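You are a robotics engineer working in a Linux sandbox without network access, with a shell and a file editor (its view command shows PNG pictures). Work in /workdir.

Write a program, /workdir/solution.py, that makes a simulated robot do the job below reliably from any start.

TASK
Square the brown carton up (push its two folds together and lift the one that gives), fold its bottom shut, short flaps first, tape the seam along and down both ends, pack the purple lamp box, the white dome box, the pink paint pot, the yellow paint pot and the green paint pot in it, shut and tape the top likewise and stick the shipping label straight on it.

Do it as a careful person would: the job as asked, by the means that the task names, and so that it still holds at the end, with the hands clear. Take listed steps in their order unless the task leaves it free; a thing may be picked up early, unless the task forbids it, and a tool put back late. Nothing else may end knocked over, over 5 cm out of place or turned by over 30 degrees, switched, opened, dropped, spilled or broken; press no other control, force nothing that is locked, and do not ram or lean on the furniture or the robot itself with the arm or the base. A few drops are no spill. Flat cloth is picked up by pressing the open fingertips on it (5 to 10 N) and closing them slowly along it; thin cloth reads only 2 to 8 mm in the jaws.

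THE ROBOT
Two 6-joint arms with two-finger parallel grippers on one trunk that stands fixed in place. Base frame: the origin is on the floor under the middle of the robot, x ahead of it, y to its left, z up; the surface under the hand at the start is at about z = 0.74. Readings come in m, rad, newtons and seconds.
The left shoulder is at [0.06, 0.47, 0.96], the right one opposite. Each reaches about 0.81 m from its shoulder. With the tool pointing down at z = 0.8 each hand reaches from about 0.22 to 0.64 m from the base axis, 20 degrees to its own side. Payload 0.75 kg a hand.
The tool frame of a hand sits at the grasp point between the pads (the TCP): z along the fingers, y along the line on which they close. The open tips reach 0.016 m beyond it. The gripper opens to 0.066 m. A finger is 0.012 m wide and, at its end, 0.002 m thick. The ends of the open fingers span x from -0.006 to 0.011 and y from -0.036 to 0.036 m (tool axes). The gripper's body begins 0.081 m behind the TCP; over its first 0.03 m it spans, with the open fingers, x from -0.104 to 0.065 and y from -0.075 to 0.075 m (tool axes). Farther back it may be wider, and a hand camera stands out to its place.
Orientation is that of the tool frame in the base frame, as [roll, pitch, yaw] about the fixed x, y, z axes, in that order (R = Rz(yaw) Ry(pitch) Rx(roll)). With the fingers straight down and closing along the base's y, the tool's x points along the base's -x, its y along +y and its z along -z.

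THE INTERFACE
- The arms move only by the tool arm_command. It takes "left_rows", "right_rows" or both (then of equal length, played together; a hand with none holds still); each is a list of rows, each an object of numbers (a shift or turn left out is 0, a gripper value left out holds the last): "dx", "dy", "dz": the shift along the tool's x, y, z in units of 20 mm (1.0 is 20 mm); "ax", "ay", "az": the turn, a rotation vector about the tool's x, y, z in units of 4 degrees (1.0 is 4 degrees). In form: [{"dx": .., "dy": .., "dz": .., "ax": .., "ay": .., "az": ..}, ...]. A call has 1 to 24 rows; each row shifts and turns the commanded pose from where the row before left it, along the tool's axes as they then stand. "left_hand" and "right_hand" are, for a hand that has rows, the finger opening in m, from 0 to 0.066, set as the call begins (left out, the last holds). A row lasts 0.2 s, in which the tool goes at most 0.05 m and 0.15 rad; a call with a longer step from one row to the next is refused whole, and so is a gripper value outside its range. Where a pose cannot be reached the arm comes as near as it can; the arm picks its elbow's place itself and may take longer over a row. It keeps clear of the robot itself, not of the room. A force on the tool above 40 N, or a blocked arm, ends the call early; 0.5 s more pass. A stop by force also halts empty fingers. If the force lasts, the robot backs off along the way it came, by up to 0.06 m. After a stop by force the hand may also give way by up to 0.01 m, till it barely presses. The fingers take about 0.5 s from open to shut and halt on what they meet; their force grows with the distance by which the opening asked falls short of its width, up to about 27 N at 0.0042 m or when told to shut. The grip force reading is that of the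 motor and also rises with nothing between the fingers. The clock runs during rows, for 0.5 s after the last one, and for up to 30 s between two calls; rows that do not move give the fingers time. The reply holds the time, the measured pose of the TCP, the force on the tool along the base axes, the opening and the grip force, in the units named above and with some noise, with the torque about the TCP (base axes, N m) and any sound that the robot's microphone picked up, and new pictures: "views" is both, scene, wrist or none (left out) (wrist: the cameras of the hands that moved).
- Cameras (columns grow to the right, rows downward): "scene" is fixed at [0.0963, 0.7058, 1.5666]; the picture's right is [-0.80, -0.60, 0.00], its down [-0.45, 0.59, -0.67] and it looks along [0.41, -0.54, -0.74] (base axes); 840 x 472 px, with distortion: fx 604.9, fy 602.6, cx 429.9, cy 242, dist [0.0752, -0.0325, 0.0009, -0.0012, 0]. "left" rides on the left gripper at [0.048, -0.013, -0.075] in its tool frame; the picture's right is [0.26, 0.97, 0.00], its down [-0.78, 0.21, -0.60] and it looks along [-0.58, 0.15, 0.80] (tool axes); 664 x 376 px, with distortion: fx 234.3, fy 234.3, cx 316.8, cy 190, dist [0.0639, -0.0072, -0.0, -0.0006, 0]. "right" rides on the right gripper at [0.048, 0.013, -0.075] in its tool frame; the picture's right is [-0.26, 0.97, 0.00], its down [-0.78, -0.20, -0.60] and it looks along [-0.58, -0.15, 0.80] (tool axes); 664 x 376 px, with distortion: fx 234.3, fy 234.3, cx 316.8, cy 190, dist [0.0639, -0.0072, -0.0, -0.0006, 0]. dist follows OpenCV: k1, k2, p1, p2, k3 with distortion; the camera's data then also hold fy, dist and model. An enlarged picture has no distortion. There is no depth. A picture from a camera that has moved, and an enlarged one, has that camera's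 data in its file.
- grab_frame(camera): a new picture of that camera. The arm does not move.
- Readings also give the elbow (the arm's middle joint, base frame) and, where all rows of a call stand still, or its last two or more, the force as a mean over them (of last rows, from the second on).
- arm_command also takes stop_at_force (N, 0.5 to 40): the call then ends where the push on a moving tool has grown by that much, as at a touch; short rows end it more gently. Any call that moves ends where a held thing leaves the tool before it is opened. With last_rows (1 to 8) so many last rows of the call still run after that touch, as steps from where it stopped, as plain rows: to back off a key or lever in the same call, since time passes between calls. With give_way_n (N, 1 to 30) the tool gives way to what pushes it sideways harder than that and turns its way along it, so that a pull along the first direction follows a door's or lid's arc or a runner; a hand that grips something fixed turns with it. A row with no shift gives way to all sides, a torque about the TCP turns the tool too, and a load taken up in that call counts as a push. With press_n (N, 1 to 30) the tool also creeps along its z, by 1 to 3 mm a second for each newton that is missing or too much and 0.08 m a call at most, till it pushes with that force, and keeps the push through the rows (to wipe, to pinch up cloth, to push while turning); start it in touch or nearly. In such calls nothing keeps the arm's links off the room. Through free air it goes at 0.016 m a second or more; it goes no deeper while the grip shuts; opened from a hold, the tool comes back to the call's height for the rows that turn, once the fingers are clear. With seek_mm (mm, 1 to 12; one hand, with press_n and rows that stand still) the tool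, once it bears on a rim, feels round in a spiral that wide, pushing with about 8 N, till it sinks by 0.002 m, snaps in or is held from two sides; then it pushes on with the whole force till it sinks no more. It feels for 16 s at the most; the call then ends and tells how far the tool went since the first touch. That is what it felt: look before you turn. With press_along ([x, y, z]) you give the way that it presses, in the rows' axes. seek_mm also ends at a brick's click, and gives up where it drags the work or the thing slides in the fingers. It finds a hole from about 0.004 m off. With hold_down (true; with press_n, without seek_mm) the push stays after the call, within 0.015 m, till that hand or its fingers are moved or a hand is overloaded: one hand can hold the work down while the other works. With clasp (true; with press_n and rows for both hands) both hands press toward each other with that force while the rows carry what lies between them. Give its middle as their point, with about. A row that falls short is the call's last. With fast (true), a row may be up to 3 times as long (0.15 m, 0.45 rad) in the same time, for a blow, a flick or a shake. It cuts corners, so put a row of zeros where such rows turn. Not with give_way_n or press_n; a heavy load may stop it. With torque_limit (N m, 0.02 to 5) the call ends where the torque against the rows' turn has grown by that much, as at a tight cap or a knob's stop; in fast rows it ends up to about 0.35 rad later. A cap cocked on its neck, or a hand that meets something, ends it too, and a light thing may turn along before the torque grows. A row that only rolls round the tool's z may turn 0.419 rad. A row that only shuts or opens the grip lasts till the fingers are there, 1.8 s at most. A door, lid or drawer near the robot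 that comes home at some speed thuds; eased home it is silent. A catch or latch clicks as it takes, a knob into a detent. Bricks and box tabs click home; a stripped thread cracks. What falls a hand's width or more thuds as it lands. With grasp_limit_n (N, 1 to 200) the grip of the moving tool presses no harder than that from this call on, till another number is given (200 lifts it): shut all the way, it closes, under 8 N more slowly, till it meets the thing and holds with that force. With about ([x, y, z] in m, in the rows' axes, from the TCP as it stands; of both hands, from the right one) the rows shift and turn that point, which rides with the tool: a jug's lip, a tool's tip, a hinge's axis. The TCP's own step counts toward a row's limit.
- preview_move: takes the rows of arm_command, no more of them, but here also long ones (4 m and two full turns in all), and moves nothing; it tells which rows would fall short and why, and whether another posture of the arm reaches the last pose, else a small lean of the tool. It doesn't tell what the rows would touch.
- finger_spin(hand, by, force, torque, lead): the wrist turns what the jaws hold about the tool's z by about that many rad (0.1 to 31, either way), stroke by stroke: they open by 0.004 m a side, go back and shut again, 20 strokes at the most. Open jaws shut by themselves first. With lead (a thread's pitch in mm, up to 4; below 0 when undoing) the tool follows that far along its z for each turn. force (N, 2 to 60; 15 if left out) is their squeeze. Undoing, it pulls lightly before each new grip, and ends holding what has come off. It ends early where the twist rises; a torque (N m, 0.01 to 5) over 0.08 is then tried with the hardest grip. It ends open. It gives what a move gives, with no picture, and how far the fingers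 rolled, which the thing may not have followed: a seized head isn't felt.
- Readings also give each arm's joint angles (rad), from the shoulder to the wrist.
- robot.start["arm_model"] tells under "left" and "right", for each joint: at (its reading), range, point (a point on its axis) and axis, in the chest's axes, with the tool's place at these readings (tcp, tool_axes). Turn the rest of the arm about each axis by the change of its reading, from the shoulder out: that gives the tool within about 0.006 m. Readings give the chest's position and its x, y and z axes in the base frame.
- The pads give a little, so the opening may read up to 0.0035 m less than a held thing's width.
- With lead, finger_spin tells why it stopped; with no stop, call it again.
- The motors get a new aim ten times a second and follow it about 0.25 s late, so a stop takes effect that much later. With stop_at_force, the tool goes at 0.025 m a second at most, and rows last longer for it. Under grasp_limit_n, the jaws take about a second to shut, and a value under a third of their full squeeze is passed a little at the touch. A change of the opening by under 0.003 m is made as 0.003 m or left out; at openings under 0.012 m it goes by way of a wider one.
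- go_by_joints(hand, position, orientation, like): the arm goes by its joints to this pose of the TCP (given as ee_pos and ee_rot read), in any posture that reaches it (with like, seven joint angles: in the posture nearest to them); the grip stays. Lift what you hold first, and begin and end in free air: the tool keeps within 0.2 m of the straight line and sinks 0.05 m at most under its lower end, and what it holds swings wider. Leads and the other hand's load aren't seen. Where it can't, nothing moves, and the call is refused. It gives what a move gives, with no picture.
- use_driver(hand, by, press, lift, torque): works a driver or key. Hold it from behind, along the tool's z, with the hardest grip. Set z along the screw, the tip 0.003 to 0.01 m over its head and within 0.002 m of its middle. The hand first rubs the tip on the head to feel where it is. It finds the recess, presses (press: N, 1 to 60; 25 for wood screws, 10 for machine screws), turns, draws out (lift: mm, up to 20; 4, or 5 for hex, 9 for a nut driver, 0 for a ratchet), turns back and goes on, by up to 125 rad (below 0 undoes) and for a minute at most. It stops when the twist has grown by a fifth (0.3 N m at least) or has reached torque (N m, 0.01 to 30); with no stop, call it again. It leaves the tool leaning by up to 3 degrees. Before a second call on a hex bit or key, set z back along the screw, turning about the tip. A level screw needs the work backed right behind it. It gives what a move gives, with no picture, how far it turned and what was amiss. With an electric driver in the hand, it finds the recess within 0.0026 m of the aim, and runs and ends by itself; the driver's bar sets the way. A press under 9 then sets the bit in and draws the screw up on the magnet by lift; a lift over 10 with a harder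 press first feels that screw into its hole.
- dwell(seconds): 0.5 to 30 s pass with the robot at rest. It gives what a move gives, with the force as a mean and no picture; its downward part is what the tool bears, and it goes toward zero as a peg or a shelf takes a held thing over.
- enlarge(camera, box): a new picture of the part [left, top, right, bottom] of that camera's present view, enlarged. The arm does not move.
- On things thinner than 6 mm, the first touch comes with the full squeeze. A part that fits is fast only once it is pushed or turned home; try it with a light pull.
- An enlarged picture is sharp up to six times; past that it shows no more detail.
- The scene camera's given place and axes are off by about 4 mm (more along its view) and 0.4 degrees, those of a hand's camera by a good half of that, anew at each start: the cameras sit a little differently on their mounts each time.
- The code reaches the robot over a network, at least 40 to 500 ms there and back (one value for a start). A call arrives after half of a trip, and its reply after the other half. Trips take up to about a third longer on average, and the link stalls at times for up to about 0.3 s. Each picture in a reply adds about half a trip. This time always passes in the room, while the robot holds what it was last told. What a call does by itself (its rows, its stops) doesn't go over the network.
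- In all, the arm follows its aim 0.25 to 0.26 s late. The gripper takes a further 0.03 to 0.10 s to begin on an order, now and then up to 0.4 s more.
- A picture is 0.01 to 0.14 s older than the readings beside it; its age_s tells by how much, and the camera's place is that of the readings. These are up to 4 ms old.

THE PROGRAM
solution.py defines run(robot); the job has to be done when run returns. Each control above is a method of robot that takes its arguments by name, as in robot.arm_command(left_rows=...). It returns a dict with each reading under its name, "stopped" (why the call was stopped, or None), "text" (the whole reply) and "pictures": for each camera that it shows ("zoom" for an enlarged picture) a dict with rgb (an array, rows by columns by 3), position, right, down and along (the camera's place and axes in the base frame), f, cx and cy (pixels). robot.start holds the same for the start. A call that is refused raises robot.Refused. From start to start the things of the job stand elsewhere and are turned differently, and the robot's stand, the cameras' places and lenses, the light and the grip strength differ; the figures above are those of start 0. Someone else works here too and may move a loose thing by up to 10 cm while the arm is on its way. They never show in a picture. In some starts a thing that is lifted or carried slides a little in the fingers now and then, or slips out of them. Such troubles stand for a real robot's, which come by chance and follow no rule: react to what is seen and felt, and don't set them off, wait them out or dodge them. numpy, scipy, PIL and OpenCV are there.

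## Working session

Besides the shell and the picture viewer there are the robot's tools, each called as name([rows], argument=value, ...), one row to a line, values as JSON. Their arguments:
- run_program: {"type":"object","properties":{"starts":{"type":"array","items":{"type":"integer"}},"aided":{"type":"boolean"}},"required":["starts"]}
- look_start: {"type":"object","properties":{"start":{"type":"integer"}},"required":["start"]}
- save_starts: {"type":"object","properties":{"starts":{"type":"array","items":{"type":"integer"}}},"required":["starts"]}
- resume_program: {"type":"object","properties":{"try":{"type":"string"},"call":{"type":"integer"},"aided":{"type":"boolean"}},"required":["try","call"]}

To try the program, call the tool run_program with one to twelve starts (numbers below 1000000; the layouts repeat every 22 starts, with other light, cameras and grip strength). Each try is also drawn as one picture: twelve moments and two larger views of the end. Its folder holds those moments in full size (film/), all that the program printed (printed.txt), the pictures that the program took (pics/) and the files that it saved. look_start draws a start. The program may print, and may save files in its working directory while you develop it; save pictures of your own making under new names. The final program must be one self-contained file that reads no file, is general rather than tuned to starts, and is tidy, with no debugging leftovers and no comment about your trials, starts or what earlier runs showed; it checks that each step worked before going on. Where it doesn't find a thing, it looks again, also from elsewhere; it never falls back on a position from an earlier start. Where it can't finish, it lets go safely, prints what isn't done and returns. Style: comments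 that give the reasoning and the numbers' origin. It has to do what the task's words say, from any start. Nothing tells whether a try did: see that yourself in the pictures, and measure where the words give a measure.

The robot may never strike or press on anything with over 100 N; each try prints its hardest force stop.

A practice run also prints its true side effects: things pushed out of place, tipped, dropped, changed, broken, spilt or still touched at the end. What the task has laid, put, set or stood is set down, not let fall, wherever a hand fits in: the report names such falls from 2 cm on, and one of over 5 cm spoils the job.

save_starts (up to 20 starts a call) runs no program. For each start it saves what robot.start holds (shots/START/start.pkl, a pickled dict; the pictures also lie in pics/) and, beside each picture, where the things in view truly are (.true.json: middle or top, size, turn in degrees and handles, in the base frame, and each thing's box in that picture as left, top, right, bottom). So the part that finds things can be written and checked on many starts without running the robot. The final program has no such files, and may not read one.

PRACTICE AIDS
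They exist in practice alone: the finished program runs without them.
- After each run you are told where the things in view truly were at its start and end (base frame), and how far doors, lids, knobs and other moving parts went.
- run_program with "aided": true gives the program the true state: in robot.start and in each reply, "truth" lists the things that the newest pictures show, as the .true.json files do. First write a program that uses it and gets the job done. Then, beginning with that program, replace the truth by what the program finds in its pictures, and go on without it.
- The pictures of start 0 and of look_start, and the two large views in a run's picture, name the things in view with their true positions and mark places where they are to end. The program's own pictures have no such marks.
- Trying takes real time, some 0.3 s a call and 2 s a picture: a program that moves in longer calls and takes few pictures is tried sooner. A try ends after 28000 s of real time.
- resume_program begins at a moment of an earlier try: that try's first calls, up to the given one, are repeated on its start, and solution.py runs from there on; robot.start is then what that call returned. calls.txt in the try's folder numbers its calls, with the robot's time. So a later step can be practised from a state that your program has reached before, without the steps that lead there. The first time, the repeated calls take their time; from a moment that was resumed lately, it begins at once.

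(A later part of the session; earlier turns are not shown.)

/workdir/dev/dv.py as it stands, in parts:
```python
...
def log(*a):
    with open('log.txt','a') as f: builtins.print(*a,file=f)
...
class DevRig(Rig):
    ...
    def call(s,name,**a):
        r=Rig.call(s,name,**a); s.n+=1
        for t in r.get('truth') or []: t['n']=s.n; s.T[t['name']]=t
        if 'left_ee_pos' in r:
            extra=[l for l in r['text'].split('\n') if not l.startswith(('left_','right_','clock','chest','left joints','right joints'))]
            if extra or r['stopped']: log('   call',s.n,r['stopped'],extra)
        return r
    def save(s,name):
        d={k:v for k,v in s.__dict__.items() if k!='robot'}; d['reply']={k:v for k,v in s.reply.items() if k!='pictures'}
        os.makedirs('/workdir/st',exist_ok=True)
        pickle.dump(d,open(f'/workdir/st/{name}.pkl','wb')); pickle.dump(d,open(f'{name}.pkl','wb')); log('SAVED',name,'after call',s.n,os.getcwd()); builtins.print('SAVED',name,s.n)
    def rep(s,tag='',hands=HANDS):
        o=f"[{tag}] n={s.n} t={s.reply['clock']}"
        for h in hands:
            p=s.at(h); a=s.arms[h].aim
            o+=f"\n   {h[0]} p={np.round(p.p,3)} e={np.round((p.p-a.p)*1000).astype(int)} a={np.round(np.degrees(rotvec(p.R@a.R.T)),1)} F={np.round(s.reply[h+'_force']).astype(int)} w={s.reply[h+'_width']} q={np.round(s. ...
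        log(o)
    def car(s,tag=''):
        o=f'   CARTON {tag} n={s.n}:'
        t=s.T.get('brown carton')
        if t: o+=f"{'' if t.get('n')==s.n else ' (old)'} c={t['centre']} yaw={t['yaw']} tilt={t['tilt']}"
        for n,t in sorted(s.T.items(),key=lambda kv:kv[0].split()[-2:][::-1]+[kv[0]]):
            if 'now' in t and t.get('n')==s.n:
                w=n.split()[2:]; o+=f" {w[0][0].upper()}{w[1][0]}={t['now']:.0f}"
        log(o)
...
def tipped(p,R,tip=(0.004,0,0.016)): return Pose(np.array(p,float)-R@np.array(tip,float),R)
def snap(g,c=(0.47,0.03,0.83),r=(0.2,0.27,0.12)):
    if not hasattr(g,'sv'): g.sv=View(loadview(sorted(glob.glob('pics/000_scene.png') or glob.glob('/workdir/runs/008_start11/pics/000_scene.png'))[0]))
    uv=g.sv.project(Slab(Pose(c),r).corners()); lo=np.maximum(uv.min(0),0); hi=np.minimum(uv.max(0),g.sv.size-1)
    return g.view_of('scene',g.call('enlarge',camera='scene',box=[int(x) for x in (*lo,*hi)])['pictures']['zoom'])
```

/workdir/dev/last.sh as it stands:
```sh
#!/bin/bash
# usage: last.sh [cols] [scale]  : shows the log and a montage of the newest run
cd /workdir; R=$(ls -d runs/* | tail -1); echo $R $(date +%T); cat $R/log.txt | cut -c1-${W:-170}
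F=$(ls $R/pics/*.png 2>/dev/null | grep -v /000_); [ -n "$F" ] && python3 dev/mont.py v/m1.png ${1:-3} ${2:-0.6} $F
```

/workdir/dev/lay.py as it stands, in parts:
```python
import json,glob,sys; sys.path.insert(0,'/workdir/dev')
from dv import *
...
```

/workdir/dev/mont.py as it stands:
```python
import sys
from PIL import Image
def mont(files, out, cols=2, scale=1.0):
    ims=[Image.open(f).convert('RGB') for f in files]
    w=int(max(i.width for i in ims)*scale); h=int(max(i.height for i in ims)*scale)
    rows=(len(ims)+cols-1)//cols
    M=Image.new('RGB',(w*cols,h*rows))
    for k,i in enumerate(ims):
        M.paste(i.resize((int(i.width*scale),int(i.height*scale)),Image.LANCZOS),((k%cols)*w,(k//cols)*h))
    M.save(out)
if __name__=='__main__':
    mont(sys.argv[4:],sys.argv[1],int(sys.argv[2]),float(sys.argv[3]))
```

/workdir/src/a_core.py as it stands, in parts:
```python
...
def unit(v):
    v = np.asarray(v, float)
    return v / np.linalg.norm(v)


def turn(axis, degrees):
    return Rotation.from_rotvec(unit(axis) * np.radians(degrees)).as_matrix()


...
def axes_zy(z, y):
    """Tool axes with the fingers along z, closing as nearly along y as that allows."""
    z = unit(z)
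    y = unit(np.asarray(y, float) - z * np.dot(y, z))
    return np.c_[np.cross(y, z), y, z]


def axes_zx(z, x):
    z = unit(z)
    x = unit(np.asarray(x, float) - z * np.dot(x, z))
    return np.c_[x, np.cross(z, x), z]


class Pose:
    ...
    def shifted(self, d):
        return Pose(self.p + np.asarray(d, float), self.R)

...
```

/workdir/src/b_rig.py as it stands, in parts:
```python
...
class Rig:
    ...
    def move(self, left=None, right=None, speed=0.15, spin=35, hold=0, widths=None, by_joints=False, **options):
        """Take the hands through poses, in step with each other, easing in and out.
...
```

resume_program(try="013_start11", call=36, aided=true)

```text
start 11: the program ran to its end; ended at 99 s after 10 calls; force stops 0; side effects: parcel left is still touched; picture: runs/014_start11/film.png
truly, at the start (base frame, m): brown carton middle [0.48, 0.085, 0.742], turned -90.0 degrees; purple lamp box middle [0.445, -0.481, 0.756], turned 147.0 degrees; brown carton inside top [0.435, 0.085, 0.828], turned -90.0 degrees; white dome box middle [0.313, -0.424, 0.76], turned 169.0 degrees; pink paint pot middle [0.404, 0.252, 0.76], turned 4.0 degrees; yellow paint pot middle [0.43, 0.347, 0.76], turned -136.0 degrees; green paint pot middle [0.457, 0.494, 0.76], turned -67.0 degrees; shipping label middle [0.555, 0.34, 0.815], turned -90.0 degrees; brown carton back bottom flap middle [0.386, -0.085, 0.752], turned to 0.0 degrees (shut 90.0, open 0.0); brown carton left bottom flap middle [0.39, 0.12, 0.749], turned to 0.0 degrees (shut 90.0, open 0.0); label feeder middle [0.581, 0.34, 0.777], turned -90.0 degrees; brown carton right bottom flap middle [0.39, -0.12, 0.745], turned to -0.0 degrees (shut 90.0, open 0.0);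 brown carton left wall middle [0.48, 0.12, 0.749], turned to 2.0 degrees (shut 90.0, open 0.0); brown carton front bottom flap middle [0.386, 0.085, 0.742], turned to 0.0 degrees (shut 90.0, open 0.0); brown carton back wall middle [0.48, -0.085, 0.752], turned to 178.0 degrees (shut 90.0, open 0.0); brown carton right wall middle [0.48, -0.12, 0.745], turned to 2.0 degrees (shut 90.0, open 0.0)
truly, at the end (base frame, m): brown carton middle [0.481, 0.016, 0.742], turned -91.0 degrees; purple lamp box middle [0.445, -0.481, 0.756], turned 147.0 degrees; brown carton inside top [0.436, 0.017, 0.828], turned -91.0 degrees; white dome box middle [0.313, -0.424, 0.76], turned 169.0 degrees; pink paint pot middle [0.404, 0.252, 0.76], turned 4.0 degrees; yellow paint pot middle [0.43, 0.347, 0.76], turned -136.0 degrees; green paint pot middle [0.457, 0.494, 0.76], turned -67.0 degrees; shipping label middle [0.555, 0.34, 0.815], turned -90.0 degrees; brown carton left wall middle [0.481, 0.051, 0.749], turned to 2.0 degrees (shut 90.0, open 0.0); brown carton left bottom flap middle [0.391, 0.053, 0.748], turned to 0.2 degrees (shut 90.0, open 0.0); brown carton front bottom flap middle [0.387, 0.018, 0.742], turned to 0.0 degrees (shut 90.0, open 0.0); brown carton left top flap middle [0.571, 0.05, 0.748], turned to 0.1 degrees (shut 90.0, open 0.0); brown carton front top flap middle [0.575, 0.015, 0.742], turned to 0.1 degrees (shut 90.0, open 0.0); brown carton right wall middle [0.477, -0.189, 0.745], turned to 2.0 degrees (shut 90.0, open 0.0); brown carton back wall middle [0.478, -0.154, 0.752], turned to 178.0 degrees (shut 90.0, open 0.0); brown carton right top flap middle [0.567, -0.19, 0.745], turned to 0.0 degrees (shut 90.0, open 0.0)
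truly, parts that move: brown carton back bottom flap turns from 90 (shut) to 0 (open) degrees: 0 at the start, 0 to 0 on the way, 0 at the end; brown carton left bottom flap turns from 90 (shut) to 0 (open) degrees: 0 at the start, -3.9 to 0.3 on the way, 0.2 at the end; brown carton right bottom flap turns from 90 (shut) to 0 (open) degrees: -0 at the start, -0 to 0.5 on the way, 0.5 at the end; brown carton left wall turns from 90 (shut) to 0 (open) degrees: 2 at the start, 2 to 9.3 on the way, 2 at the end; brown carton front bottom flap turns from 90 (shut) to 0 (open) degrees: 0 at the start, 0 to 4.6 on the way, 0 at the end; brown carton back wall turns from 90 (shut) to 0 (open) degrees: 178 at the start, 170.7 to 178 on the way, 178 at the end; brown carton right wall turns from 90 (shut) to 0 (open) degrees: 2 at the start, 2 to 9.3 on the way, 2 at the end; brown carton left top flap turns from 90 (shut) to 0 (open) degrees: 0 at the start, 0 to 0.1 on the way, 0.1 at the end
SAVED sq 44
```

```bash
cd /workdir; W=130 dev/last.sh 2 0.8; tail -3 runs/013*/calls.txt | cut -c1-150
```

```text
runs/014_start11 06:28:49
[-0.      0.9613 -0.2756]
[a10] n=38 t=83.0
   l p=[0.468 0.183 0.764] e=[ 4 13 -3] a=[0.9 0.7 1.5] F=[ 8  5 -2] w=0.0661 q=[ 0.51  0.71  1.57  0.39  0.76 -0.52]
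   r p=[ 0.494 -0.182  0.798] e=[  6 -13  -2] a=[-1.4 -0.1 -0.5] F=[ 7 -5 -2] w=0.0661 q=[0.45 0.69 1.49 0.48 0.84 0.16]
   CARTON  n=38: c=[0.486, 0.083, 0.742] yaw=-89.0 tilt=0 Fb=0 Lb=0 Rb=-0 Lt=0 Rt=-0 Bw=171 Lw=9 Rw=9
[a13] n=39 t=85.4
   l p=[0.457 0.204 0.764] e=[6 7 4] a=[-0.3  0.1  3.6] F=[6 4 1] w=0.0661 q=[ 0.46  0.65  1.71  0.51  0.67 -1.34]
   r p=[ 0.491 -0.181  0.806] e=[  3 -11  -4] a=[-1.3  0.3 -0.1] F=[ 3 -4 -3] w=0.0661 q=[0.45 0.67 1.51 0.51 0.85 0.13]
   CARTON  n=39: c=[0.483, 0.085, 0.749] yaw=-89.0 tilt=5 Fb=5 Lb=-4 Rb=0 Bt=0 Rt=-0 Bw=174 Lw=6 Rw=6
[a25] n=41 t=87.6
   l p=[0.453 0.196 0.766] e=[ 2 -1  6] a=[-0.2 -0.8 -0.1] F=[ 3 -1 -2] w=0.0661 q=[ 0.47  0.64  1.72  0.57  0.67 -1.45]
   r p=[ 0.489 -0.165  0.845] e=[0 1 0] a=[-0.1  0.   0.1] F=[ 6  4 -2] w=0.0661 q=[0.45 0.6  1.51 0.62 0.89 0.08]
   CARTON  n=41: c=[0.476, 0.08, 0.742] yaw=-91.0 tilt=0 Fb=1 Lb=-0 Bt=0 Lt=0 Rt=-0 Bw=178 Lw=2 Rw=2
[a45] n=42 t=89.8
   l p=[0.457 0.171 0.766] e=[6 1 7] a=[-0.5 -1.   0.6] F=[-5  5 10] w=0.0661 q=[ 0.47  0.68  1.71  0.82  0.65 -1.66]
   r p=[ 0.489 -0.169  0.895] e=[ 0 -1  0] a=[-0.2  0.1 -0.1] F=[ 6  4 -2] w=0.0661 q=[ 0.39  0.51  1.54  0.77  0.96 -0.02]
   CARTON  n=42: c=[0.481, 0.056, 0.742] yaw=-91.0 tilt=0 Fb=0 Lb=0 Ft=0 Lt=0 Rt=-0 Bw=178 Lw=2 Rw=2
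[a65] n=43 t=91.6
   l p=[0.456 0.136 0.765] e=[5 2 7] a=[-0.3 -0.7  0.4] F=[-5  6 10] w=0.0658 q=[ 0.49  0.73  1.67  1.06  0.67 -1.83]
   r p=[ 0.488 -0.166  0.93 ] e=[ 0 -1 -1] a=[-0.2  0.4  0. ] F=[ 5  3 -2] w=0.0661 q=[ 0.36  0.47  1.56  0.92  1.01 -0.11]
   CARTON  n=43: c=[0.48, 0.018, 0.742] yaw=-91.0 tilt=0 Fb=0 Lb=0 Bt=0 Ft=0 Lt=0 Bw=178 Lw=2 Rw=2
SAVED sq after call 44 /workdir/runs/014_start11
   CARTON released n=45: c=[0.481, 0.017, 0.742] yaw=-91.0 tilt=0 Fb=0 Lb=0 Ft=0 Lt=0 Rt=0 Bw=178 Lw=2 Rw=2
   CARTON  n=46: c=[0.481, 0.016, 0.742] yaw=-91.0 tilt=0 Fb=0 Lb=0 Ft=0 Lt=0 Rt=0 Bw=178 Lw=2 Rw=2
35 79.2 s arm_command
36 80.6 s arm_command
37 80.9 s enlarge
```

View /workdir/v/m1.png

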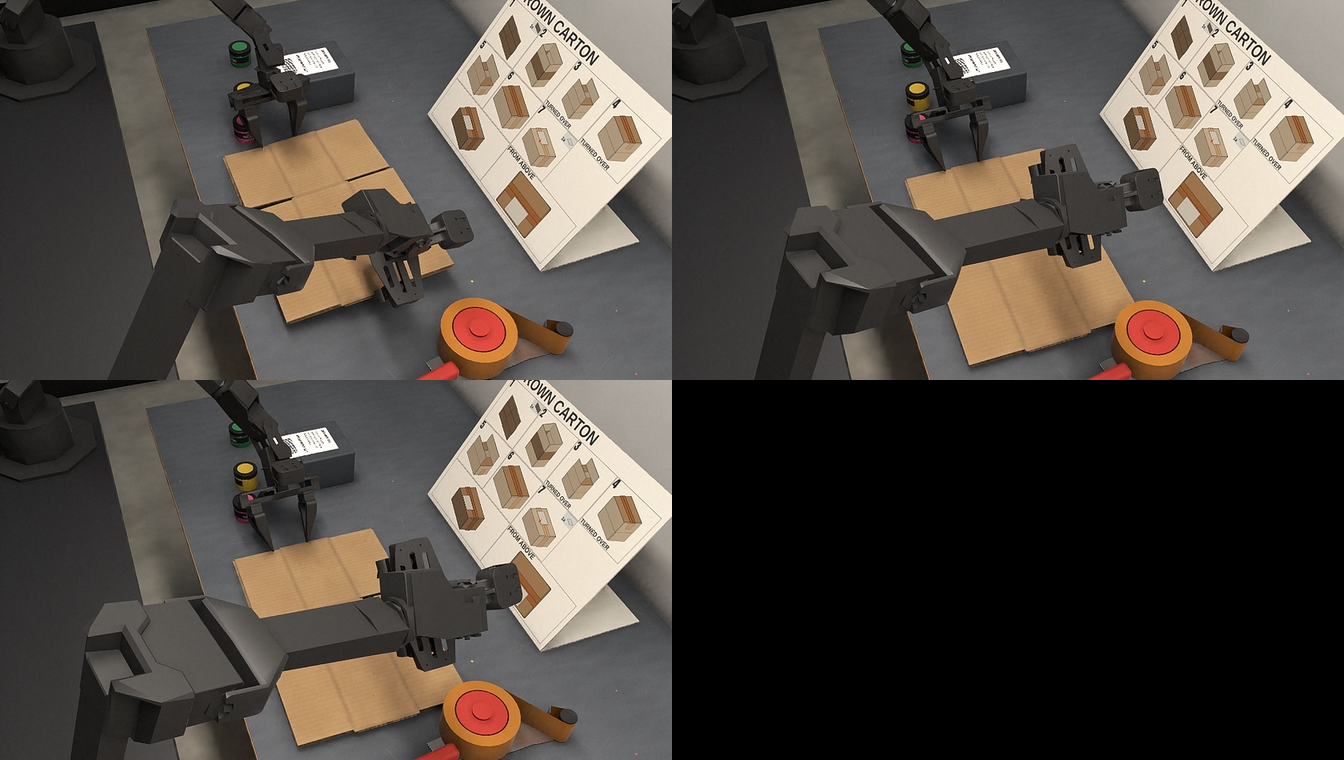

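```bash
cd /workdir; cat > solution.py <<'E'
import sys; sys.path.insert(0,'/workdir/dev')
from dv import *
def run(robot):
    g=DevRig(robot,'/workdir/st/cal.pkl'); x=0.465
    def L(y,z,tilt): return tipped([x,y,z],axes_zx(turn(X,-tilt)@-Z,Y),(-0.001,0,0.016))
    def R(y,z,tilt): return tipped([x,y,z],axes_zy(turn(X,tilt)@-Z,Y),(0.0045,-0.033,0.016))
    g.move(L(0.215,0.85,29),R(-0.22,0.85,20),by_joints=True,widths={'left':0.0,'right':0.066})
    g.move(L(0.215,0.7445,29),R(-0.22,0.751,20),speed=0.08); g.rep()
    for a,yA,tl,sq in ((2,0.203,29,0.015),(6,0.203,29,0.015),(13,0.203,29,0.012),(25,0.20,29,0.010),(45,0.17,32,0.008),(65,0.13,38,0.008)):
        t=np.radians(a); A=vec(yA,0.7445); B=A+vec(-0.24-0.17*np.cos(t),0.17*np.sin(t)); d=unit(A-B)
        B=B+d*sq; A=A-vec(sq,0)
        g.move(L(*A,tl),R(*B,20+a*0.4),speed=0.05); g.rep(f'a{a}'); g.car()
        if a in (13,65): snap(g)
    g.save('sq')
    g.move(right=g.right.aim.shifted([0,-0.06,0.03]),speed=0.05); g.car('released'); g.call('dwell',seconds=3); g.car(); snap(g)
E
```

```text
(no output)
```

resume_program(try="008_start11", call=19, aided=true)

```text
start 11: the program ran to its end; ended at 80 s after 13 calls; force stops 0; side effects: parcel left is still touched; picture: runs/015_start11/film.png
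truly, at the start (base frame, m): brown carton middle [0.48, 0.085, 0.742], turned -90.0 degrees; purple lamp box middle [0.445, -0.481, 0.756], turned 147.0 degrees; brown carton inside top [0.435, 0.085, 0.828], turned -90.0 degrees; white dome box middle [0.313, -0.424, 0.76], turned 169.0 degrees; pink paint pot middle [0.404, 0.252, 0.76], turned 4.0 degrees; yellow paint pot middle [0.43, 0.347, 0.76], turned -136.0 degrees; green paint pot middle [0.457, 0.494, 0.76], turned -67.0 degrees; shipping label middle [0.555, 0.34, 0.815], turned -90.0 degrees; brown carton back bottom flap middle [0.386, -0.085, 0.752], turned to 0.0 degrees (shut 90.0, open 0.0); brown carton left bottom flap middle [0.39, 0.12, 0.749], turned to 0.0 degrees (shut 90.0, open 0.0); label feeder middle [0.581, 0.34, 0.777], turned -90.0 degrees; brown carton right bottom flap middle [0.39, -0.12, 0.745], turned to -0.0 degrees (shut 90.0, open 0.0); brown carton left wall middle [0.48, 0.12, 0.749], turned to 2.0 degrees (shut 90.0, open 0.0); brown carton front bottom flap middle [0.386, 0.085, 0.742], turned to 0.0 degrees (shut 90.0, open 0.0); brown carton back wall middle [0.48, -0.085, 0.752], turned to 178.0 degrees (shut 90.0, open 0.0); brown carton right wall middle [0.48, -0.12, 0.745], turned to 2.0 degrees (shut 90.0, open 0.0)
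truly, at the end (base frame, m): brown carton middle [0.477, 0.004, 0.742], turned -89.0 degrees; purple lamp box middle [0.445, -0.481, 0.756], turned 147.0 degrees; brown carton inside top [0.432, 0.003, 0.828], turned -89.0 degrees; white dome box middle [0.313, -0.424, 0.76], turned 169.0 degrees; pink paint pot middle [0.404, 0.252, 0.76], turned 4.0 degrees; yellow paint pot middle [0.43, 0.347, 0.76], turned -136.0 degrees; green paint pot middle [0.457, 0.494, 0.76], turned -67.0 degrees; shipping label middle [0.555, 0.34, 0.815], turned -90.0 degrees; brown carton left wall middle [0.476, 0.044, 0.773], turned to 19.0 degrees (shut 90.0, open 0.0); brown carton left bottom flap middle [0.386, 0.043, 0.773], turned to 0.0 degrees (shut 90.0, open 0.0); brown carton left top flap middle [0.566, 0.046, 0.773], turned to 0.0 degrees (shut 90.0, open 0.0); brown carton front bottom flap middle [0.383, 0.002, 0.742], turned to 0.2 degrees (shut 90.0, open 0.0); brown carton front top flap middle [0.571, 0.006, 0.742], turned to 0.1 degrees (shut 90.0, open 0.0); brown carton back wall middle [0.48, -0.157, 0.801], turned to 161.0 degrees (shut 90.0, open 0.0); brown carton back bottom flap middle [0.386, -0.158, 0.801], turned to 0.0 degrees (shut 90.0, open 0.0); brown carton right wall middle [0.481, -0.197, 0.77], turned to 19.0 degrees (shut 90.0, open 0.0)
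truly, parts that move: brown carton back bottom flap turns from 90 (shut) to 0 (open) degrees: 0 at the start, 0 to 0 on the way, 0 at the end; brown carton left bottom flap turns from 90 (shut) to 0 (open) degrees: 0 at the start, 0 to 0 on the way, 0 at the end; brown carton right bottom flap turns from 90 (shut) to 0 (open) degrees: -0 at the start, -0 to -0 on the way, -0 at the end; brown carton left wall turns from 90 (shut) to 0 (open) degrees: 2 at the start, 2 to 66.3 on the way, 19 at the end; brown carton front bottom flap turns from 90 (shut) to 0 (open) degrees: 0 at the start, 0 to 0.2 on the way, 0.2 at the end; brown carton back wall turns from 90 (shut) to 0 (open) degrees: 178 at the start, 113.7 to 178 on the way, 161 at the end; brown carton right wall turns from 90 (shut) to 0 (open) degrees: 2 at the start, 2 to 66.3 on the way, 19 at the end; brown carton right top flap turns from 90 (shut) to 0 (open) degrees: -0 at the start, -0 to -0 on the way, -0 at the end
SAVED sq 29
```

```bash
cd /workdir; W=110 dev/last.sh 3 0.6
```

```text
runs/015_start11 06:30:13
[] n=21 t=61.2
   l p=[0.463 0.223 0.759] e=[-2  0  1] a=[ 0.3  0.2 -0.4] F=[-8  4  6] w=0.0 q=[ 0.36  0.67  1.75  0.78  0.7 
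   r p=[ 0.467 -0.194  0.778] e=[-2  0  1] a=[ 0.   0.1 -0.1] F=[2 0 2] w=0.0661 q=[0.47 0.65 1.63 0.46 0.75 0
[a2] n=22 t=62.8
   l p=[0.473 0.213 0.759] e=[ 8 16  1] a=[ 0.7 -0.4  1.2] F=[-5 16  6] w=0.0 q=[ 0.38  0.69  1.7   0.76  0.69
   r p=[ 0.473 -0.178  0.777] e=[  3 -12   0] a=[-0.8  0.3 -0.4] F=[ -7 -14   6] w=0.0661 q=[0.5  0.69 1.56 0.
   CARTON  n=22: c=[0.479, 0.087, 0.742] yaw=-89.0 tilt=0 Bb=0 Lb=0 Rb=-0 Lt=0 Rt=-0 Bw=178 Lw=2 Rw=2
[a6] n=23 t=64.2
   l p=[0.473 0.211 0.758] e=[ 8 15  0] a=[ 0.8 -0.5  0.8] F=[-6 14  7] w=0.0 q=[ 0.38  0.69  1.7   0.75  0.69
   r p=[ 0.474 -0.182  0.782] e=[  4 -15  -7] a=[-1.5  0.1 -0.3] F=[ 6 -6 -4] w=0.0661 q=[0.48 0.67 1.58 0.47 
   CARTON  n=23: c=[0.479, 0.085, 0.743] yaw=-89.0 tilt=1 Bb=0 Lb=0 Rb=-0 Lt=0 Rt=-0 Bw=178 Lw=2 Rw=2
[a13] n=24 t=65.8
   l p=[0.472 0.211 0.758] e=[ 7 12  0] a=[ 0.5 -0.5  0.8] F=[5 8 2] w=0.0 q=[ 0.38  0.69  1.7   0.76  0.69 -1
   r p=[ 0.475 -0.182  0.804] e=[  5 -14  -6] a=[-1.4  0.1 -0.3] F=[ 7 -6 -2] w=0.0661 q=[0.46 0.63 1.59 0.53 
   CARTON  n=24: c=[0.48, 0.085, 0.749] yaw=-89.0 tilt=4 Bb=0 Lb=0 Rb=-0 Lt=0 Rt=-0 Bw=178 Lw=2 Rw=2
[a25] n=26 t=68.2
   l p=[0.472 0.211 0.759] e=[ 7 13  1] a=[ 0.5 -0.5  0.8] F=[ 2 11  3] w=0.0 q=[ 0.38  0.69  1.71  0.76  0.69
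   r p=[ 0.475 -0.179  0.841] e=[  5 -16  -4] a=[-1.5 -0.2 -0.5] F=[ 5 -8 -1] w=0.0661 q=[0.44 0.55 1.61 0.61 
   CARTON  n=26: c=[0.48, 0.086, 0.76] yaw=-89.0 tilt=9 Bb=0 Lb=0 Rb=-0 Lt=0 Rt=-0 Bw=178 Lw=2 Rw=2
[a45] n=27 t=70.4
   l p=[0.48  0.194 0.759] e=[15 23  2] a=[ 0.9 -0.9  2.1] F=[-4 20  9] w=0.0 q=[ 0.4   0.71  1.67  0.83  0.68
   r p=[ 0.479 -0.188  0.894] e=[ 10 -21  -1] a=[-1.7 -1.1 -0.8] F=[  3 -10   1] w=0.0661 q=[ 0.38  0.45  1.63
   CARTON  n=27: c=[0.485, 0.069, 0.767] yaw=-89.0 tilt=12 Bb=-0 Lb=0 Rb=-0 Lt=0 Rt=-0 Bw=170 Lw=10 Rw=10
[a65] n=28 t=72.4
   l p=[0.471 0.141 0.759] e=[6 9 2] a=[ 0.3 -0.4  0.7] F=[-4  9  5] w=0.0 q=[ 0.47  0.77  1.61  1.01  0.69 -1
   r p=[ 0.473 -0.168  0.934] e=[ 3 -5  4] a=[-0.2 -0.8 -0.2] F=[ 4 -1  3] w=0.0661 q=[ 0.37  0.41  1.64  0.93
   CARTON  n=28: c=[0.48, 0.011, 0.742] yaw=-89.0 tilt=0 Bb=0 Lb=0 Rb=-0 Lt=0 Rt=-0 Bw=114 Lw=66 Rw=66
SAVED sq after call 29 /workdir/runs/015_start11
   CARTON released n=30: c=[0.477, 0.004, 0.742] yaw=-89.0 tilt=0 Bb=-0 Fb=0 Lb=0 Ft=0 Lt=0 Bw=161 Lw=19 Rw=19
   CARTON  n=31: c=[0.477, 0.004, 0.742] yaw=-89.0 tilt=0 Bb=0 Fb=0 Lb=0 Ft=0 Lt=0 Bw=161 Lw=19 Rw=19
```

View /workdir/v/m1.png

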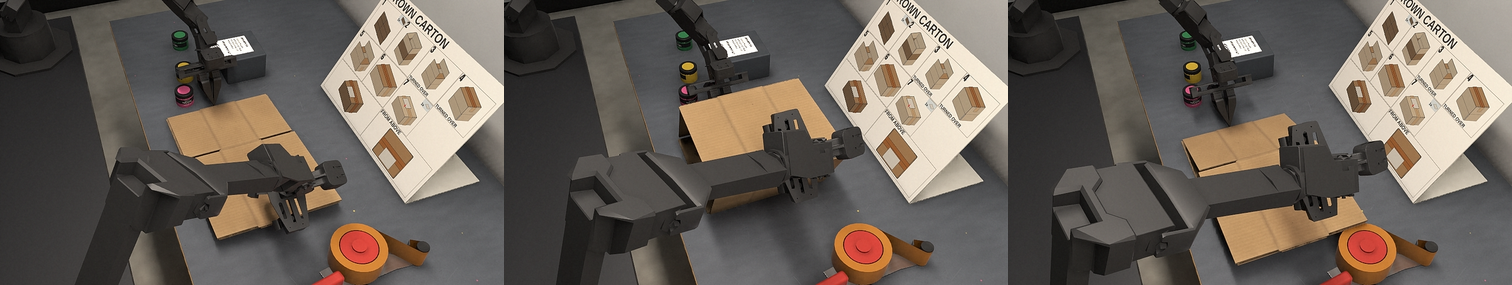

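```bash
cd /workdir; cp st/sq.pkl st/sq66.pkl; cat > solution.py <<'E'
import sys; sys.path.insert(0,'/workdir/dev')
from dv import *
def run(robot):
    g=DevRig(robot,'/workdir/st/sq66.pkl'); x=0.465
    def L(y,z,tilt): return tipped([x,y,z],axes_zx(turn(X,-tilt)@-Z,Y),(-0.001,0,0.016))
    def R(y,z,tilt): return tipped([x,y,z],axes_zy(turn(X,tilt)@-Z,Y),(0.0045,-0.033,0.016))
    def B(a,yA,push):
        t=np.radians(a); return vec(yA,0.744)+vec(-0.24-0.17*np.cos(t),0.17*np.sin(t))+push
    for a,yA,tl,sq in ((78,0.12,44,0.006),(88,0.11,48,0.006)):
        g.move(L(yA-sq,0.7465,tl),R(*B(a,yA,vec(0.005,-0.005)),44),speed=0.05); g.rep(f'a{a}'); g.car(); log(g.at('right')((0.0045,-0.033,0.016)))
    g.move(right=R(*B(90,yA,vec(0.002,-0.012)),40),speed=0.05); g.rep('down',['right']); g.car(); snap(g)
    g.move(L(0.2,0.88,30),speed=0.08); g.rep('leftoff',['right']); g.car()
    for a in (100,110,120):
        t=np.radians(a)
        g.move(right=R(*B(a,yA,0.008*vec(np.cos(t),-np.sin(t))),35),speed=0.05); g.rep(f'a{a}',['right']); g.car()
    snap(g)
    g.save('sq')
    g.move(right=[R(*B(a,yA,vec(-0.01,0.01)),35) for a in (110,100,90,80)],speed=0.05); g.car('released'); g.call('dwell',seconds=3); g.car(); snap(g)
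E
```

```text
(no output)
```

resume_program(try="015_start11", call=29, aided=true)

```text
start 11: the program ran to its end; ended at 95 s after 12 calls; force stops 0; side effects: none; picture: runs/016_start11/film.png
truly, at the start (base frame, m): brown carton middle [0.48, 0.085, 0.742], turned -90.0 degrees; purple lamp box middle [0.445, -0.481, 0.756], turned 147.0 degrees; brown carton inside top [0.435, 0.085, 0.828], turned -90.0 degrees; white dome box middle [0.313, -0.424, 0.76], turned 169.0 degrees; pink paint pot middle [0.404, 0.252, 0.76], turned 4.0 degrees; yellow paint pot middle [0.43, 0.347, 0.76], turned -136.0 degrees; green paint pot middle [0.457, 0.494, 0.76], turned -67.0 degrees; shipping label middle [0.555, 0.34, 0.815], turned -90.0 degrees; brown carton back bottom flap middle [0.386, -0.085, 0.752], turned to 0.0 degrees (shut 90.0, open 0.0); brown carton left bottom flap middle [0.39, 0.12, 0.749], turned to 0.0 degrees (shut 90.0, open 0.0); label feeder middle [0.581, 0.34, 0.777], turned -90.0 degrees; brown carton right bottom flap middle [0.39, -0.12, 0.745], turned to -0.0 degrees (shut 90.0, open 0.0); brown carton left wall middle [0.48, 0.12, 0.749], turned to 2.0 degrees (shut 90.0, open 0.0); brown carton front bottom flap middle [0.386, 0.085, 0.742], turned to 0.0 degrees (shut 90.0, open 0.0); brown carton back wall middle [0.48, -0.085, 0.752], turned to 178.0 degrees (shut 90.0, open 0.0); brown carton right wall middle [0.48, -0.12, 0.745], turned to 2.0 degrees (shut 90.0, open 0.0)
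truly, at the end (base frame, m): brown carton middle [0.481, -0.011, 0.742], turned -90.0 degrees; purple lamp box middle [0.445, -0.481, 0.756], turned 147.0 degrees; white dome box middle [0.313, -0.424, 0.76], turned 169.0 degrees; pink paint pot middle [0.404, 0.252, 0.76], turned 4.0 degrees; yellow paint pot middle [0.43, 0.347, 0.76], turned -136.0 degrees; green paint pot middle [0.457, 0.494, 0.76], turned -67.0 degrees; shipping label middle [0.555, 0.34, 0.815], turned -90.0 degrees; brown carton back wall middle [0.481, -0.106, 0.886], turned to 124.0 degrees (shut 90.0, open 0.0); brown carton back bottom flap middle [0.387, -0.106, 0.886], turned to 0.0 degrees (shut 90.0, open 0.0); brown carton back top flap middle [0.575, -0.106, 0.886], turned to 0.0 degrees (shut 90.0, open 0.0); brown carton right wall middle [0.481, -0.18, 0.813], turned to 56.0 degrees (shut 90.0, open 0.0); brown carton right bottom flap middle [0.391, -0.18, 0.813], turned to -0.0 degrees (shut 90.0, open 0.0); brown carton left wall middle [0.481, 0.063, 0.815], turned to 56.0 degrees (shut 90.0, open 0.0); brown carton right top flap middle [0.571, -0.18, 0.813], turned to -0.0 degrees (shut 90.0, open 0.0); brown carton left bottom flap middle [0.391, 0.063, 0.815], turned to 0.0 degrees (shut 90.0, open 0.0); brown carton left top flap middle [0.571, 0.063, 0.815], turned to 0.0 degrees (shut 90.0, open 0.0)
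truly, parts that move: brown carton back bottom flap turns from 90 (shut) to 0 (open) degrees: 0 at the start, 0 to 0 on the way, 0 at the end; brown carton left bottom flap turns from 90 (shut) to 0 (open) degrees: 0 at the start, 0 to 0 on the way, 0 at the end; brown carton right bottom flap turns from 90 (shut) to 0 (open) degrees: -0 at the start, -0 to -0 on the way, -0 at the end; brown carton left wall turns from 90 (shut) to 0 (open) degrees: 2 at the start, 2 to 120 on the way, 56 at the end; brown carton front bottom flap turns from 90 (shut) to 0 (open) degrees: 0 at the start, 0 to 0 on the way, 0 at the end; brown carton back wall turns from 90 (shut) to 0 (open) degrees: 178 at the start, 60 to 178 on the way, 124 at the end; brown carton right wall turns from 90 (shut) to 0 (open) degrees: 2 at the start, 2 to 120 on the way, 56 at the end; brown carton right top flap turns from 90 (shut) to 0 (open) degrees: -0 at the start, -0 to -0 on the way, -0 at the end
SAVED sq 38
```

```bash
cd /workdir; W=110 dev/last.sh 3 0.6
```

```text
runs/016_start11 06:32:12
[a78] n=30 t=74.5
   l p=[0.47  0.133 0.759] e=[5 7 1] a=[ 0.2 -0.4  0.7] F=[2 6 4] w=0.0 q=[ 0.45  0.79  1.63  1.2   0.72 -2.05
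   r p=[ 0.474 -0.141  0.945] e=[ 4 -3  5] a=[ 0.4 -0.7 -0.7] F=[-4 -6  5] w=0.0658 q=[ 0.43  0.42  1.56  0.87
   CARTON  n=30: c=[0.482, 0.001, 0.742] yaw=-89.0 tilt=0 Bb=0 Lb=0 Rb=-0 Bt=0 Lt=0 Bw=101 Lw=79 Rw=79
[ 0.4693 -0.1534  0.9105]
[a88] n=31 t=76.0
   l p=[0.471 0.123 0.758] e=[6 6 1] a=[ 0.3 -0.1  0.8] F=[-6  7  4] w=0.0 q=[ 0.45  0.82  1.62  1.3   0.75 -2
   r p=[ 0.472 -0.12   0.949] e=[ 3 -2  6] a=[ 0.3 -0.6 -0.4] F=[-5 -5  5] w=0.0658 q=[0.47 0.45 1.51 0.85 0.9
   CARTON  n=31: c=[0.482, -0.011, 0.742] yaw=-90.0 tilt=0 Bb=0 Lb=0 Rb=-0 Bt=0 Lt=0 Bw=90 Lw=90 Rw=90
[ 0.4682 -0.1323  0.9143]
[down] n=32 t=77.5
   r p=[ 0.472 -0.111  0.947] e=[ 3  2 11] a=[ 1.1 -0.9 -0.3] F=[-5 -4  8] w=0.0651 q=[0.51 0.46 1.47 0.77 0.9
   CARTON  n=32: c=[0.482, -0.011, 0.742] yaw=-90.0 tilt=0 Bb=0 Lb=0 Rb=-0 Bt=0 Lt=0 Bw=88 Lw=92 Rw=92
[leftoff] n=34 t=81.1
   r p=[ 0.473 -0.11   0.947] e=[ 3  3 12] a=[ 1.  -0.8 -0.5] F=[-5 -3  7] w=0.0655 q=[0.51 0.46 1.46 0.76 0.9
   CARTON  n=34: c=[0.482, -0.011, 0.742] yaw=-90.0 tilt=0 Bb=0 Lb=0 Rb=-0 Bt=0 Rt=-0 Bw=87 Lw=93 Rw=93
[a100] n=35 t=82.9
   r p=[ 0.472 -0.085  0.943] e=[ 3 -1  8] a=[ 0.5 -0.6 -0.3] F=[-5 -4  4] w=0.0655 q=[0.58 0.53 1.33 0.61 1. 
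   CARTON  n=35: c=[0.482, -0.011, 0.742] yaw=-90.0 tilt=0 Bb=0 Lb=0 Rb=-0 Bt=0 Lt=0 Bw=80 Lw=100 Rw=100
[a110] n=36 t=84.7
   r p=[ 0.473 -0.057  0.936] e=[3 0 7] a=[ 0.7 -0.8 -0.1] F=[-3 -4  4] w=0.0655 q=[0.63 0.59 1.24 0.59 0.99 0
   CARTON  n=36: c=[0.482, -0.011, 0.742] yaw=-90.0 tilt=0 Bb=0 Lb=0 Rb=-0 Bt=0 Lt=0 Bw=70 Lw=110 Rw=110
[a120] n=37 t=86.4
   r p=[ 0.472 -0.031  0.924] e=[3 1 7] a=[ 0.5 -0.6  0.1] F=[-4 -3  4] w=0.0655 q=[0.67 0.66 1.15 0.57 0.98 0
   CARTON  n=37: c=[0.482, -0.011, 0.742] yaw=-90.0 tilt=0 Bb=0 Lb=0 Rb=-0 Bt=0 Lt=0 Bw=60 Lw=120 Rw=120
SAVED sq after call 38 /workdir/runs/016_start11
   CARTON released n=39: c=[0.481, -0.011, 0.742] yaw=-90.0 tilt=0 Bb=0 Lb=0 Rb=-0 Bt=0 Rt=-0 Bw=124 Lw=56 Rw=
   CARTON  n=40: c=[0.481, -0.011, 0.742] yaw=-90.0 tilt=0 Bb=0 Lb=0 Rb=-0 Bt=0 Rt=-0 Bw=124 Lw=56 Rw=56
```

View /workdir/v/m1.png

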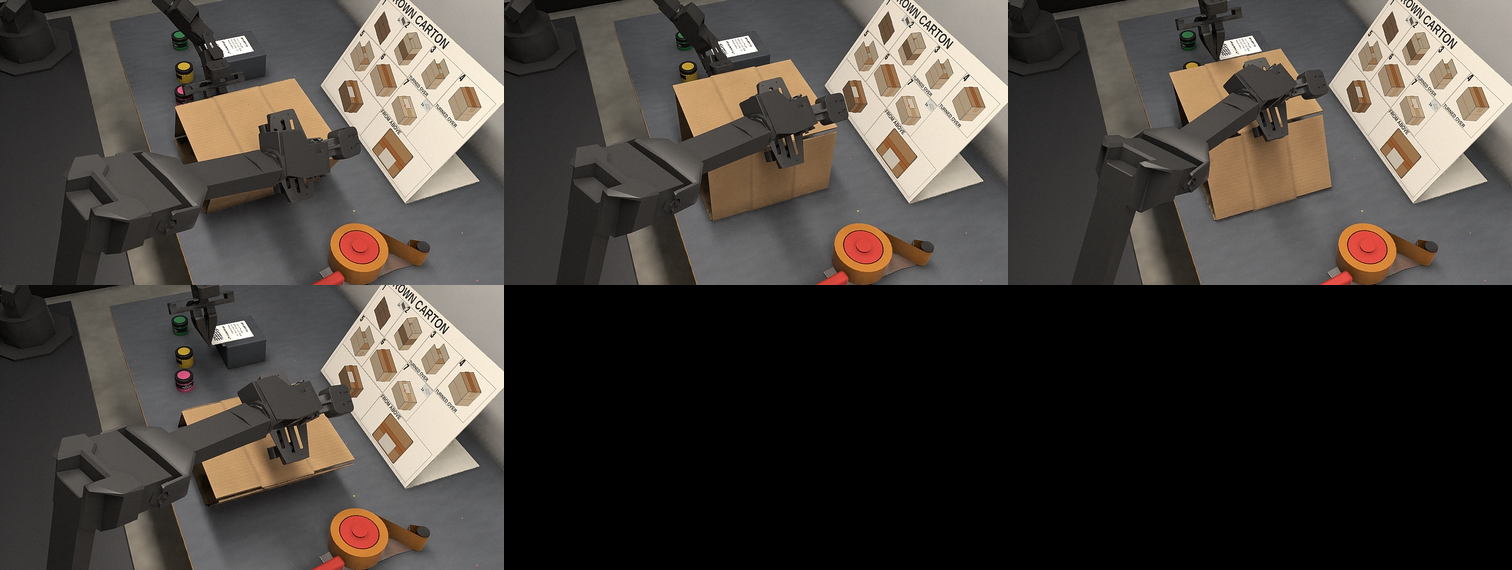

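```bash
cd /workdir; cp st/sq.pkl st/sq120.pkl; cat > solution.py <<'E'
import sys; sys.path.insert(0,'/workdir/dev')
from dv import *
def run(robot):
    g=DevRig(robot,'/workdir/st/sq120.pkl'); x=0.465; yA=0.11
    def R(y,z,tilt): return tipped([x,y,z],axes_zy(turn(X,tilt)@-Z,Y),(0.0045,-0.033,0.016))
    def B(a,push):
        t=np.radians(a); return vec(yA,0.744)+vec(-0.24-0.17*np.cos(t),0.17*np.sin(t))+push*vec(np.cos(t),-np.sin(t))
    for a in (135,150):
        g.move(right=R(*B(a,0.006),35),speed=0.05); g.rep(f'a{a}',['right']); g.car()
    g.save('sq')
    for a,p in ((135,0.004),(120,0.003),(110,0),(100,-0.002),(90,-0.002),(80,-0.002),(70,-0.002)):
        g.move(right=R(*B(a,p),35),speed=0.04); g.rep(f'a{a}',['right']); g.car()
    g.move(right=g.right.aim.shifted([0,-0.03,0.05]))
    g.car('released'); g.call('dwell',seconds=20); g.car(); snap(g)
E
```

```text
(no output)
```

resume_program(try="016_start11", call=38, aided=true)

```text
start 11: the program ran to its end; ended at 127 s after 12 calls; force stops 0; side effects: none; picture: runs/017_start11/film.png
truly, at the start (base frame, m): brown carton middle [0.48, 0.085, 0.742], turned -90.0 degrees; purple lamp box middle [0.445, -0.481, 0.756], turned 147.0 degrees; brown carton inside top [0.435, 0.085, 0.828], turned -90.0 degrees; white dome box middle [0.313, -0.424, 0.76], turned 169.0 degrees; pink paint pot middle [0.404, 0.252, 0.76], turned 4.0 degrees; yellow paint pot middle [0.43, 0.347, 0.76], turned -136.0 degrees; green paint pot middle [0.457, 0.494, 0.76], turned -67.0 degrees; shipping label middle [0.555, 0.34, 0.815], turned -90.0 degrees; brown carton back bottom flap middle [0.386, -0.085, 0.752], turned to 0.0 degrees (shut 90.0, open 0.0); brown carton left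 bottom flap middle [0.39, 0.12, 0.749], turned to 0.0 degrees (shut 90.0, open 0.0); label feeder middle [0.581, 0.34, 0.777], turned -90.0 degrees; brown carton right bottom flap middle [0.39, -0.12, 0.745], turned to -0.0 degrees (shut 90.0, open 0.0); brown carton left wall middle [0.48, 0.12, 0.749], turned to 2.0 degrees (shut 90.0, open 0.0); brown carton front bottom flap middle [0.386, 0.085, 0.742], turned to 0.0 degrees (shut 90.0, open 0.0); brown carton back wall middle [0.48, -0.085, 0.752], turned to 178.0 degrees (shut 90.0, open 0.0); brown carton right wall middle [0.48, -0.12, 0.745], turned to 2.0 degrees (shut 90.0, open 0.0)
truly, at the end (base frame, m): brown carton middle [0.481, -0.01, 0.742], turned -89.0 degrees; purple lamp box middle [0.445, -0.481, 0.756], turned 147.0 degrees; white dome box middle [0.313, -0.424, 0.76], turned 169.0 degrees; yellow paint pot middle [0.43, 0.347, 0.76], turned -136.0 degrees; green paint pot middle [0.457, 0.494, 0.76], turned -67.0 degrees; shipping label middle [0.555, 0.34, 0.815], turned -90.0 degrees; brown carton left wall middle [0.479, 0.111, 0.829], turned to 89.0 degrees (shut 90.0, open 0.0); brown carton left bottom flap middle [0.389, 0.109, 0.829], turned to -0.0 degrees (shut 90.0, open 0.0); brown carton left top flap middle [0.569, 0.112, 0.829], turned to -0.0 degrees (shut 90.0, open 0.0); brown carton right wall middle [0.482, -0.133, 0.829], turned to 89.0 degrees (shut 90.0, open 0.0); brown carton right bottom flap middle [0.393, -0.134, 0.828], turned to 0.0 degrees (shut 90.0, open 0.0); brown carton back wall middle [0.481, -0.012, 0.915], turned to 91.0 degrees (shut 90.0, open 0.0); brown carton right top flap middle [0.572, -0.132, 0.828], turned to 0.0 degrees (shut 90.0,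 open 0.0); label feeder middle [0.581, 0.34, 0.777], turned -90.0 degrees; brown carton back bottom flap middle [0.387, -0.014, 0.915], turned to 0.0 degrees (shut 90.0, open 0.0); brown carton back top flap middle [0.574, -0.011, 0.915], turned to 0.0 degrees (shut 90.0, open 0.0)
truly, parts that move: brown carton back bottom flap turns from 90 (shut) to 0 (open) degrees: 0 at the start, 0 to 0 on the way, 0 at the end; brown carton left bottom flap turns from 90 (shut) to 0 (open) degrees: 0 at the start, 0 to 0 on the way, -0 at the end; brown carton right bottom flap turns from 90 (shut) to 0 (open) degrees: -0 at the start, -0 to -0 on the way, 0 at the end; brown carton left wall turns from 90 (shut) to 0 (open) degrees: 2 at the start, 2 to 135 on the way, 89 at the end; brown carton front bottom flap turns from 90 (shut) to 0 (open) degrees: 0 at the start, 0 to 0 on the way, 0 at the end; brown carton back wall turns from 90 (shut) to 0 (open) degrees: 178 at the start, 45 to 178 on the way, 91 at the end; brown carton right wall turns from 90 (shut) to 0 (open) degrees: 2 at the start, 2 to 135 on the way, 89 at the end; brown carton left top flap turns from 90 (shut) to 0 (open) degrees: 0 at the start, 0 to 0 on the way, -0 at the end
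SAVED sq 40
```

```bash
cd /workdir; W=110 dev/last.sh 3 0.6
```

```text
runs/017_start11 06:33:42
[a135] n=39 t=88.9
   r p=[0.472 0.003 0.896] e=[2 0 4] a=[ 0.1 -0.6 -0.1] F=[-5 -7  3] w=0.0658 q=[0.72 0.78 1.03 0.55 0.97 0.49
   CARTON  n=39: c=[0.482, -0.014, 0.742] yaw=-90.0 tilt=0 Bb=0 Lb=0 Rb=-0 Bt=0 Lt=0 Rt=-0 Bw=45 Lw=135 Rw=135
[a150] n=40 t=90.9
   r p=[0.481 0.03  0.897] e=[11  0 39] a=[ 2.8 -2.1 -1.1] F=[ -8 -13  19] w=0.0651 q=[0.74 0.85 0.91 0.55 0.9
   CARTON  n=40: c=[0.491, 0.015, 0.742] yaw=-89.0 tilt=0 Bb=0 Lb=0 Rb=-0 Bt=0 Lt=0 Bw=45 Lw=135 Rw=135
SAVED sq after call 40 /workdir/runs/017_start11
[a135] n=41 t=93.1
   r p=[0.469 0.007 0.898] e=[0 2 5] a=[ 0.5 -0.   0. ] F=[7 7 1] w=0.0658 q=[0.72 0.78 1.02 0.55 0.97 0.49]
   CARTON  n=41: c=[0.48, -0.008, 0.742] yaw=-89.0 tilt=0 Bb=0 Lb=0 Rb=-0 Bt=0 Lt=0 Rt=-0 Bw=46 Lw=134 Rw=134
[a120] n=42 t=95.3
   r p=[ 0.47  -0.028  0.919] e=[ 1  1 -2] a=[ 0.1 -0.  -0. ] F=[ 6  7 -1] w=0.0661 q=[0.67 0.68 1.15 0.57 0.9
   CARTON  n=42: c=[0.481, -0.01, 0.742] yaw=-89.0 tilt=0 Bb=0 Lb=-0 Rb=-0 Bt=0 Lt=-0 Rt=-0 Bw=51 Lw=129 Rw=12
[a110] n=43 t=97.1
   r p=[ 0.47  -0.054  0.934] e=[ 0  0 -2] a=[-0.1  0.5 -0.1] F=[7 6 0] w=0.0661 q=[0.63 0.6  1.22 0.58 1.01 0
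   CARTON  n=43: c=[0.481, -0.01, 0.742] yaw=-89.0 tilt=0 Bb=0 Lb=-0 Rb=-0 Bt=0 Lt=-0 Rt=-0 Bw=51 Lw=129 Rw=12
[a100] n=44 t=98.8
   r p=[ 0.47  -0.082  0.943] e=[ 0  0 -3] a=[ 0.1  0.2 -0.1] F=[6 4 0] w=0.0661 q=[0.59 0.53 1.31 0.6  1.01 0
   CARTON  n=44: c=[0.481, -0.01, 0.742] yaw=-89.0 tilt=0 Bb=0 Lb=-0 Rb=-0 Bt=0 Lt=-0 Rt=-0 Bw=51 Lw=129 Rw=12
[a90] n=45 t=100.7
   r p=[ 0.469 -0.113  0.946] e=[ 0 -1 -2] a=[-0.1  0.  -0.1] F=[ 6  4 -1] w=0.0661 q=[0.54 0.47 1.4  0.62 1.0
   CARTON  n=45: c=[0.481, -0.01, 0.742] yaw=-89.0 tilt=0 Bb=0 Lb=-0 Rb=-0 Bt=0 Lt=-0 Rt=-0 Bw=52 Lw=128 Rw=12
[a80] n=46 t=102.5
   r p=[ 0.469 -0.143  0.943] e=[-1 -1 -2] a=[-0.1  0.2 -0.1] F=[6 3 0] w=0.0661 q=[0.48 0.43 1.49 0.64 1.02 0
   CARTON  n=46: c=[0.481, -0.01, 0.742] yaw=-89.0 tilt=0 Bb=0 Lb=-0 Rb=-0 Bt=0 Lt=-0 Rt=-0 Bw=52 Lw=128 Rw=12
[a70] n=47 t=104.2
   r p=[ 0.469 -0.17   0.936] e=[ 0  1 -2] a=[0.1 0.2 0. ] F=[ 8  3 -1] w=0.0661 q=[0.42 0.4  1.56 0.67 1.02 0
   CARTON  n=47: c=[0.481, -0.01, 0.742] yaw=-89.0 tilt=0 Bb=0 Lb=-0 Rb=-0 Bt=0 Lt=-0 Rt=-0 Bw=52 Lw=128 Rw=12
   CARTON released n=48: c=[0.481, -0.01, 0.742] yaw=-89.0 tilt=0 Bb=0 Lb=-0 Rb=-0 Bt=0 Lt=-0 Bw=52 Lw=128 Rw=
   CARTON  n=49: c=[0.481, -0.01, 0.742] yaw=-89.0 tilt=0 Bb=0 Lb=-0 Rb=0 Lt=-0 Rt=0 Bw=91 Lw=89 Rw=89
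```

```bash
cd /workdir; cat > solution.py <<'E'
import sys; sys.path.insert(0,'/workdir/dev')
from dv import *
def run(robot):
    g=DevRig(robot,'/workdir/st/sq120.pkl'); x=0.465; yA=0.11
    def R(y,z,tilt): return tipped([x,y,z],axes_zy(turn(X,tilt)@-Z,Y),(0.0045,-0.033,0.016))
    def B(a,push):
        t=np.radians(a); return vec(yA,0.744)+vec(-0.24-0.17*np.cos(t),0.17*np.sin(t))+push*vec(np.cos(t),-np.sin(t))
    for a in (133,):
        g.move(right=R(*B(a,0.006),35),speed=0.05); g.rep(f'a{a}',['right']); g.car()
    g.move(right=[R(*B(a,p),35) for a,p in ((120,0.003),(110,-0.002),(100,-0.005),(90,-0.005),(80,-0.005),(70,-0.03))],speed=0.08)
    o=[]
    for k in range(25):
        g.call('dwell',seconds=1 if k<15 else 5); o.append((g.reply['clock'],g.T['brown carton left wall']['now']))
    log(o)
E
```

```text
(no output)
```

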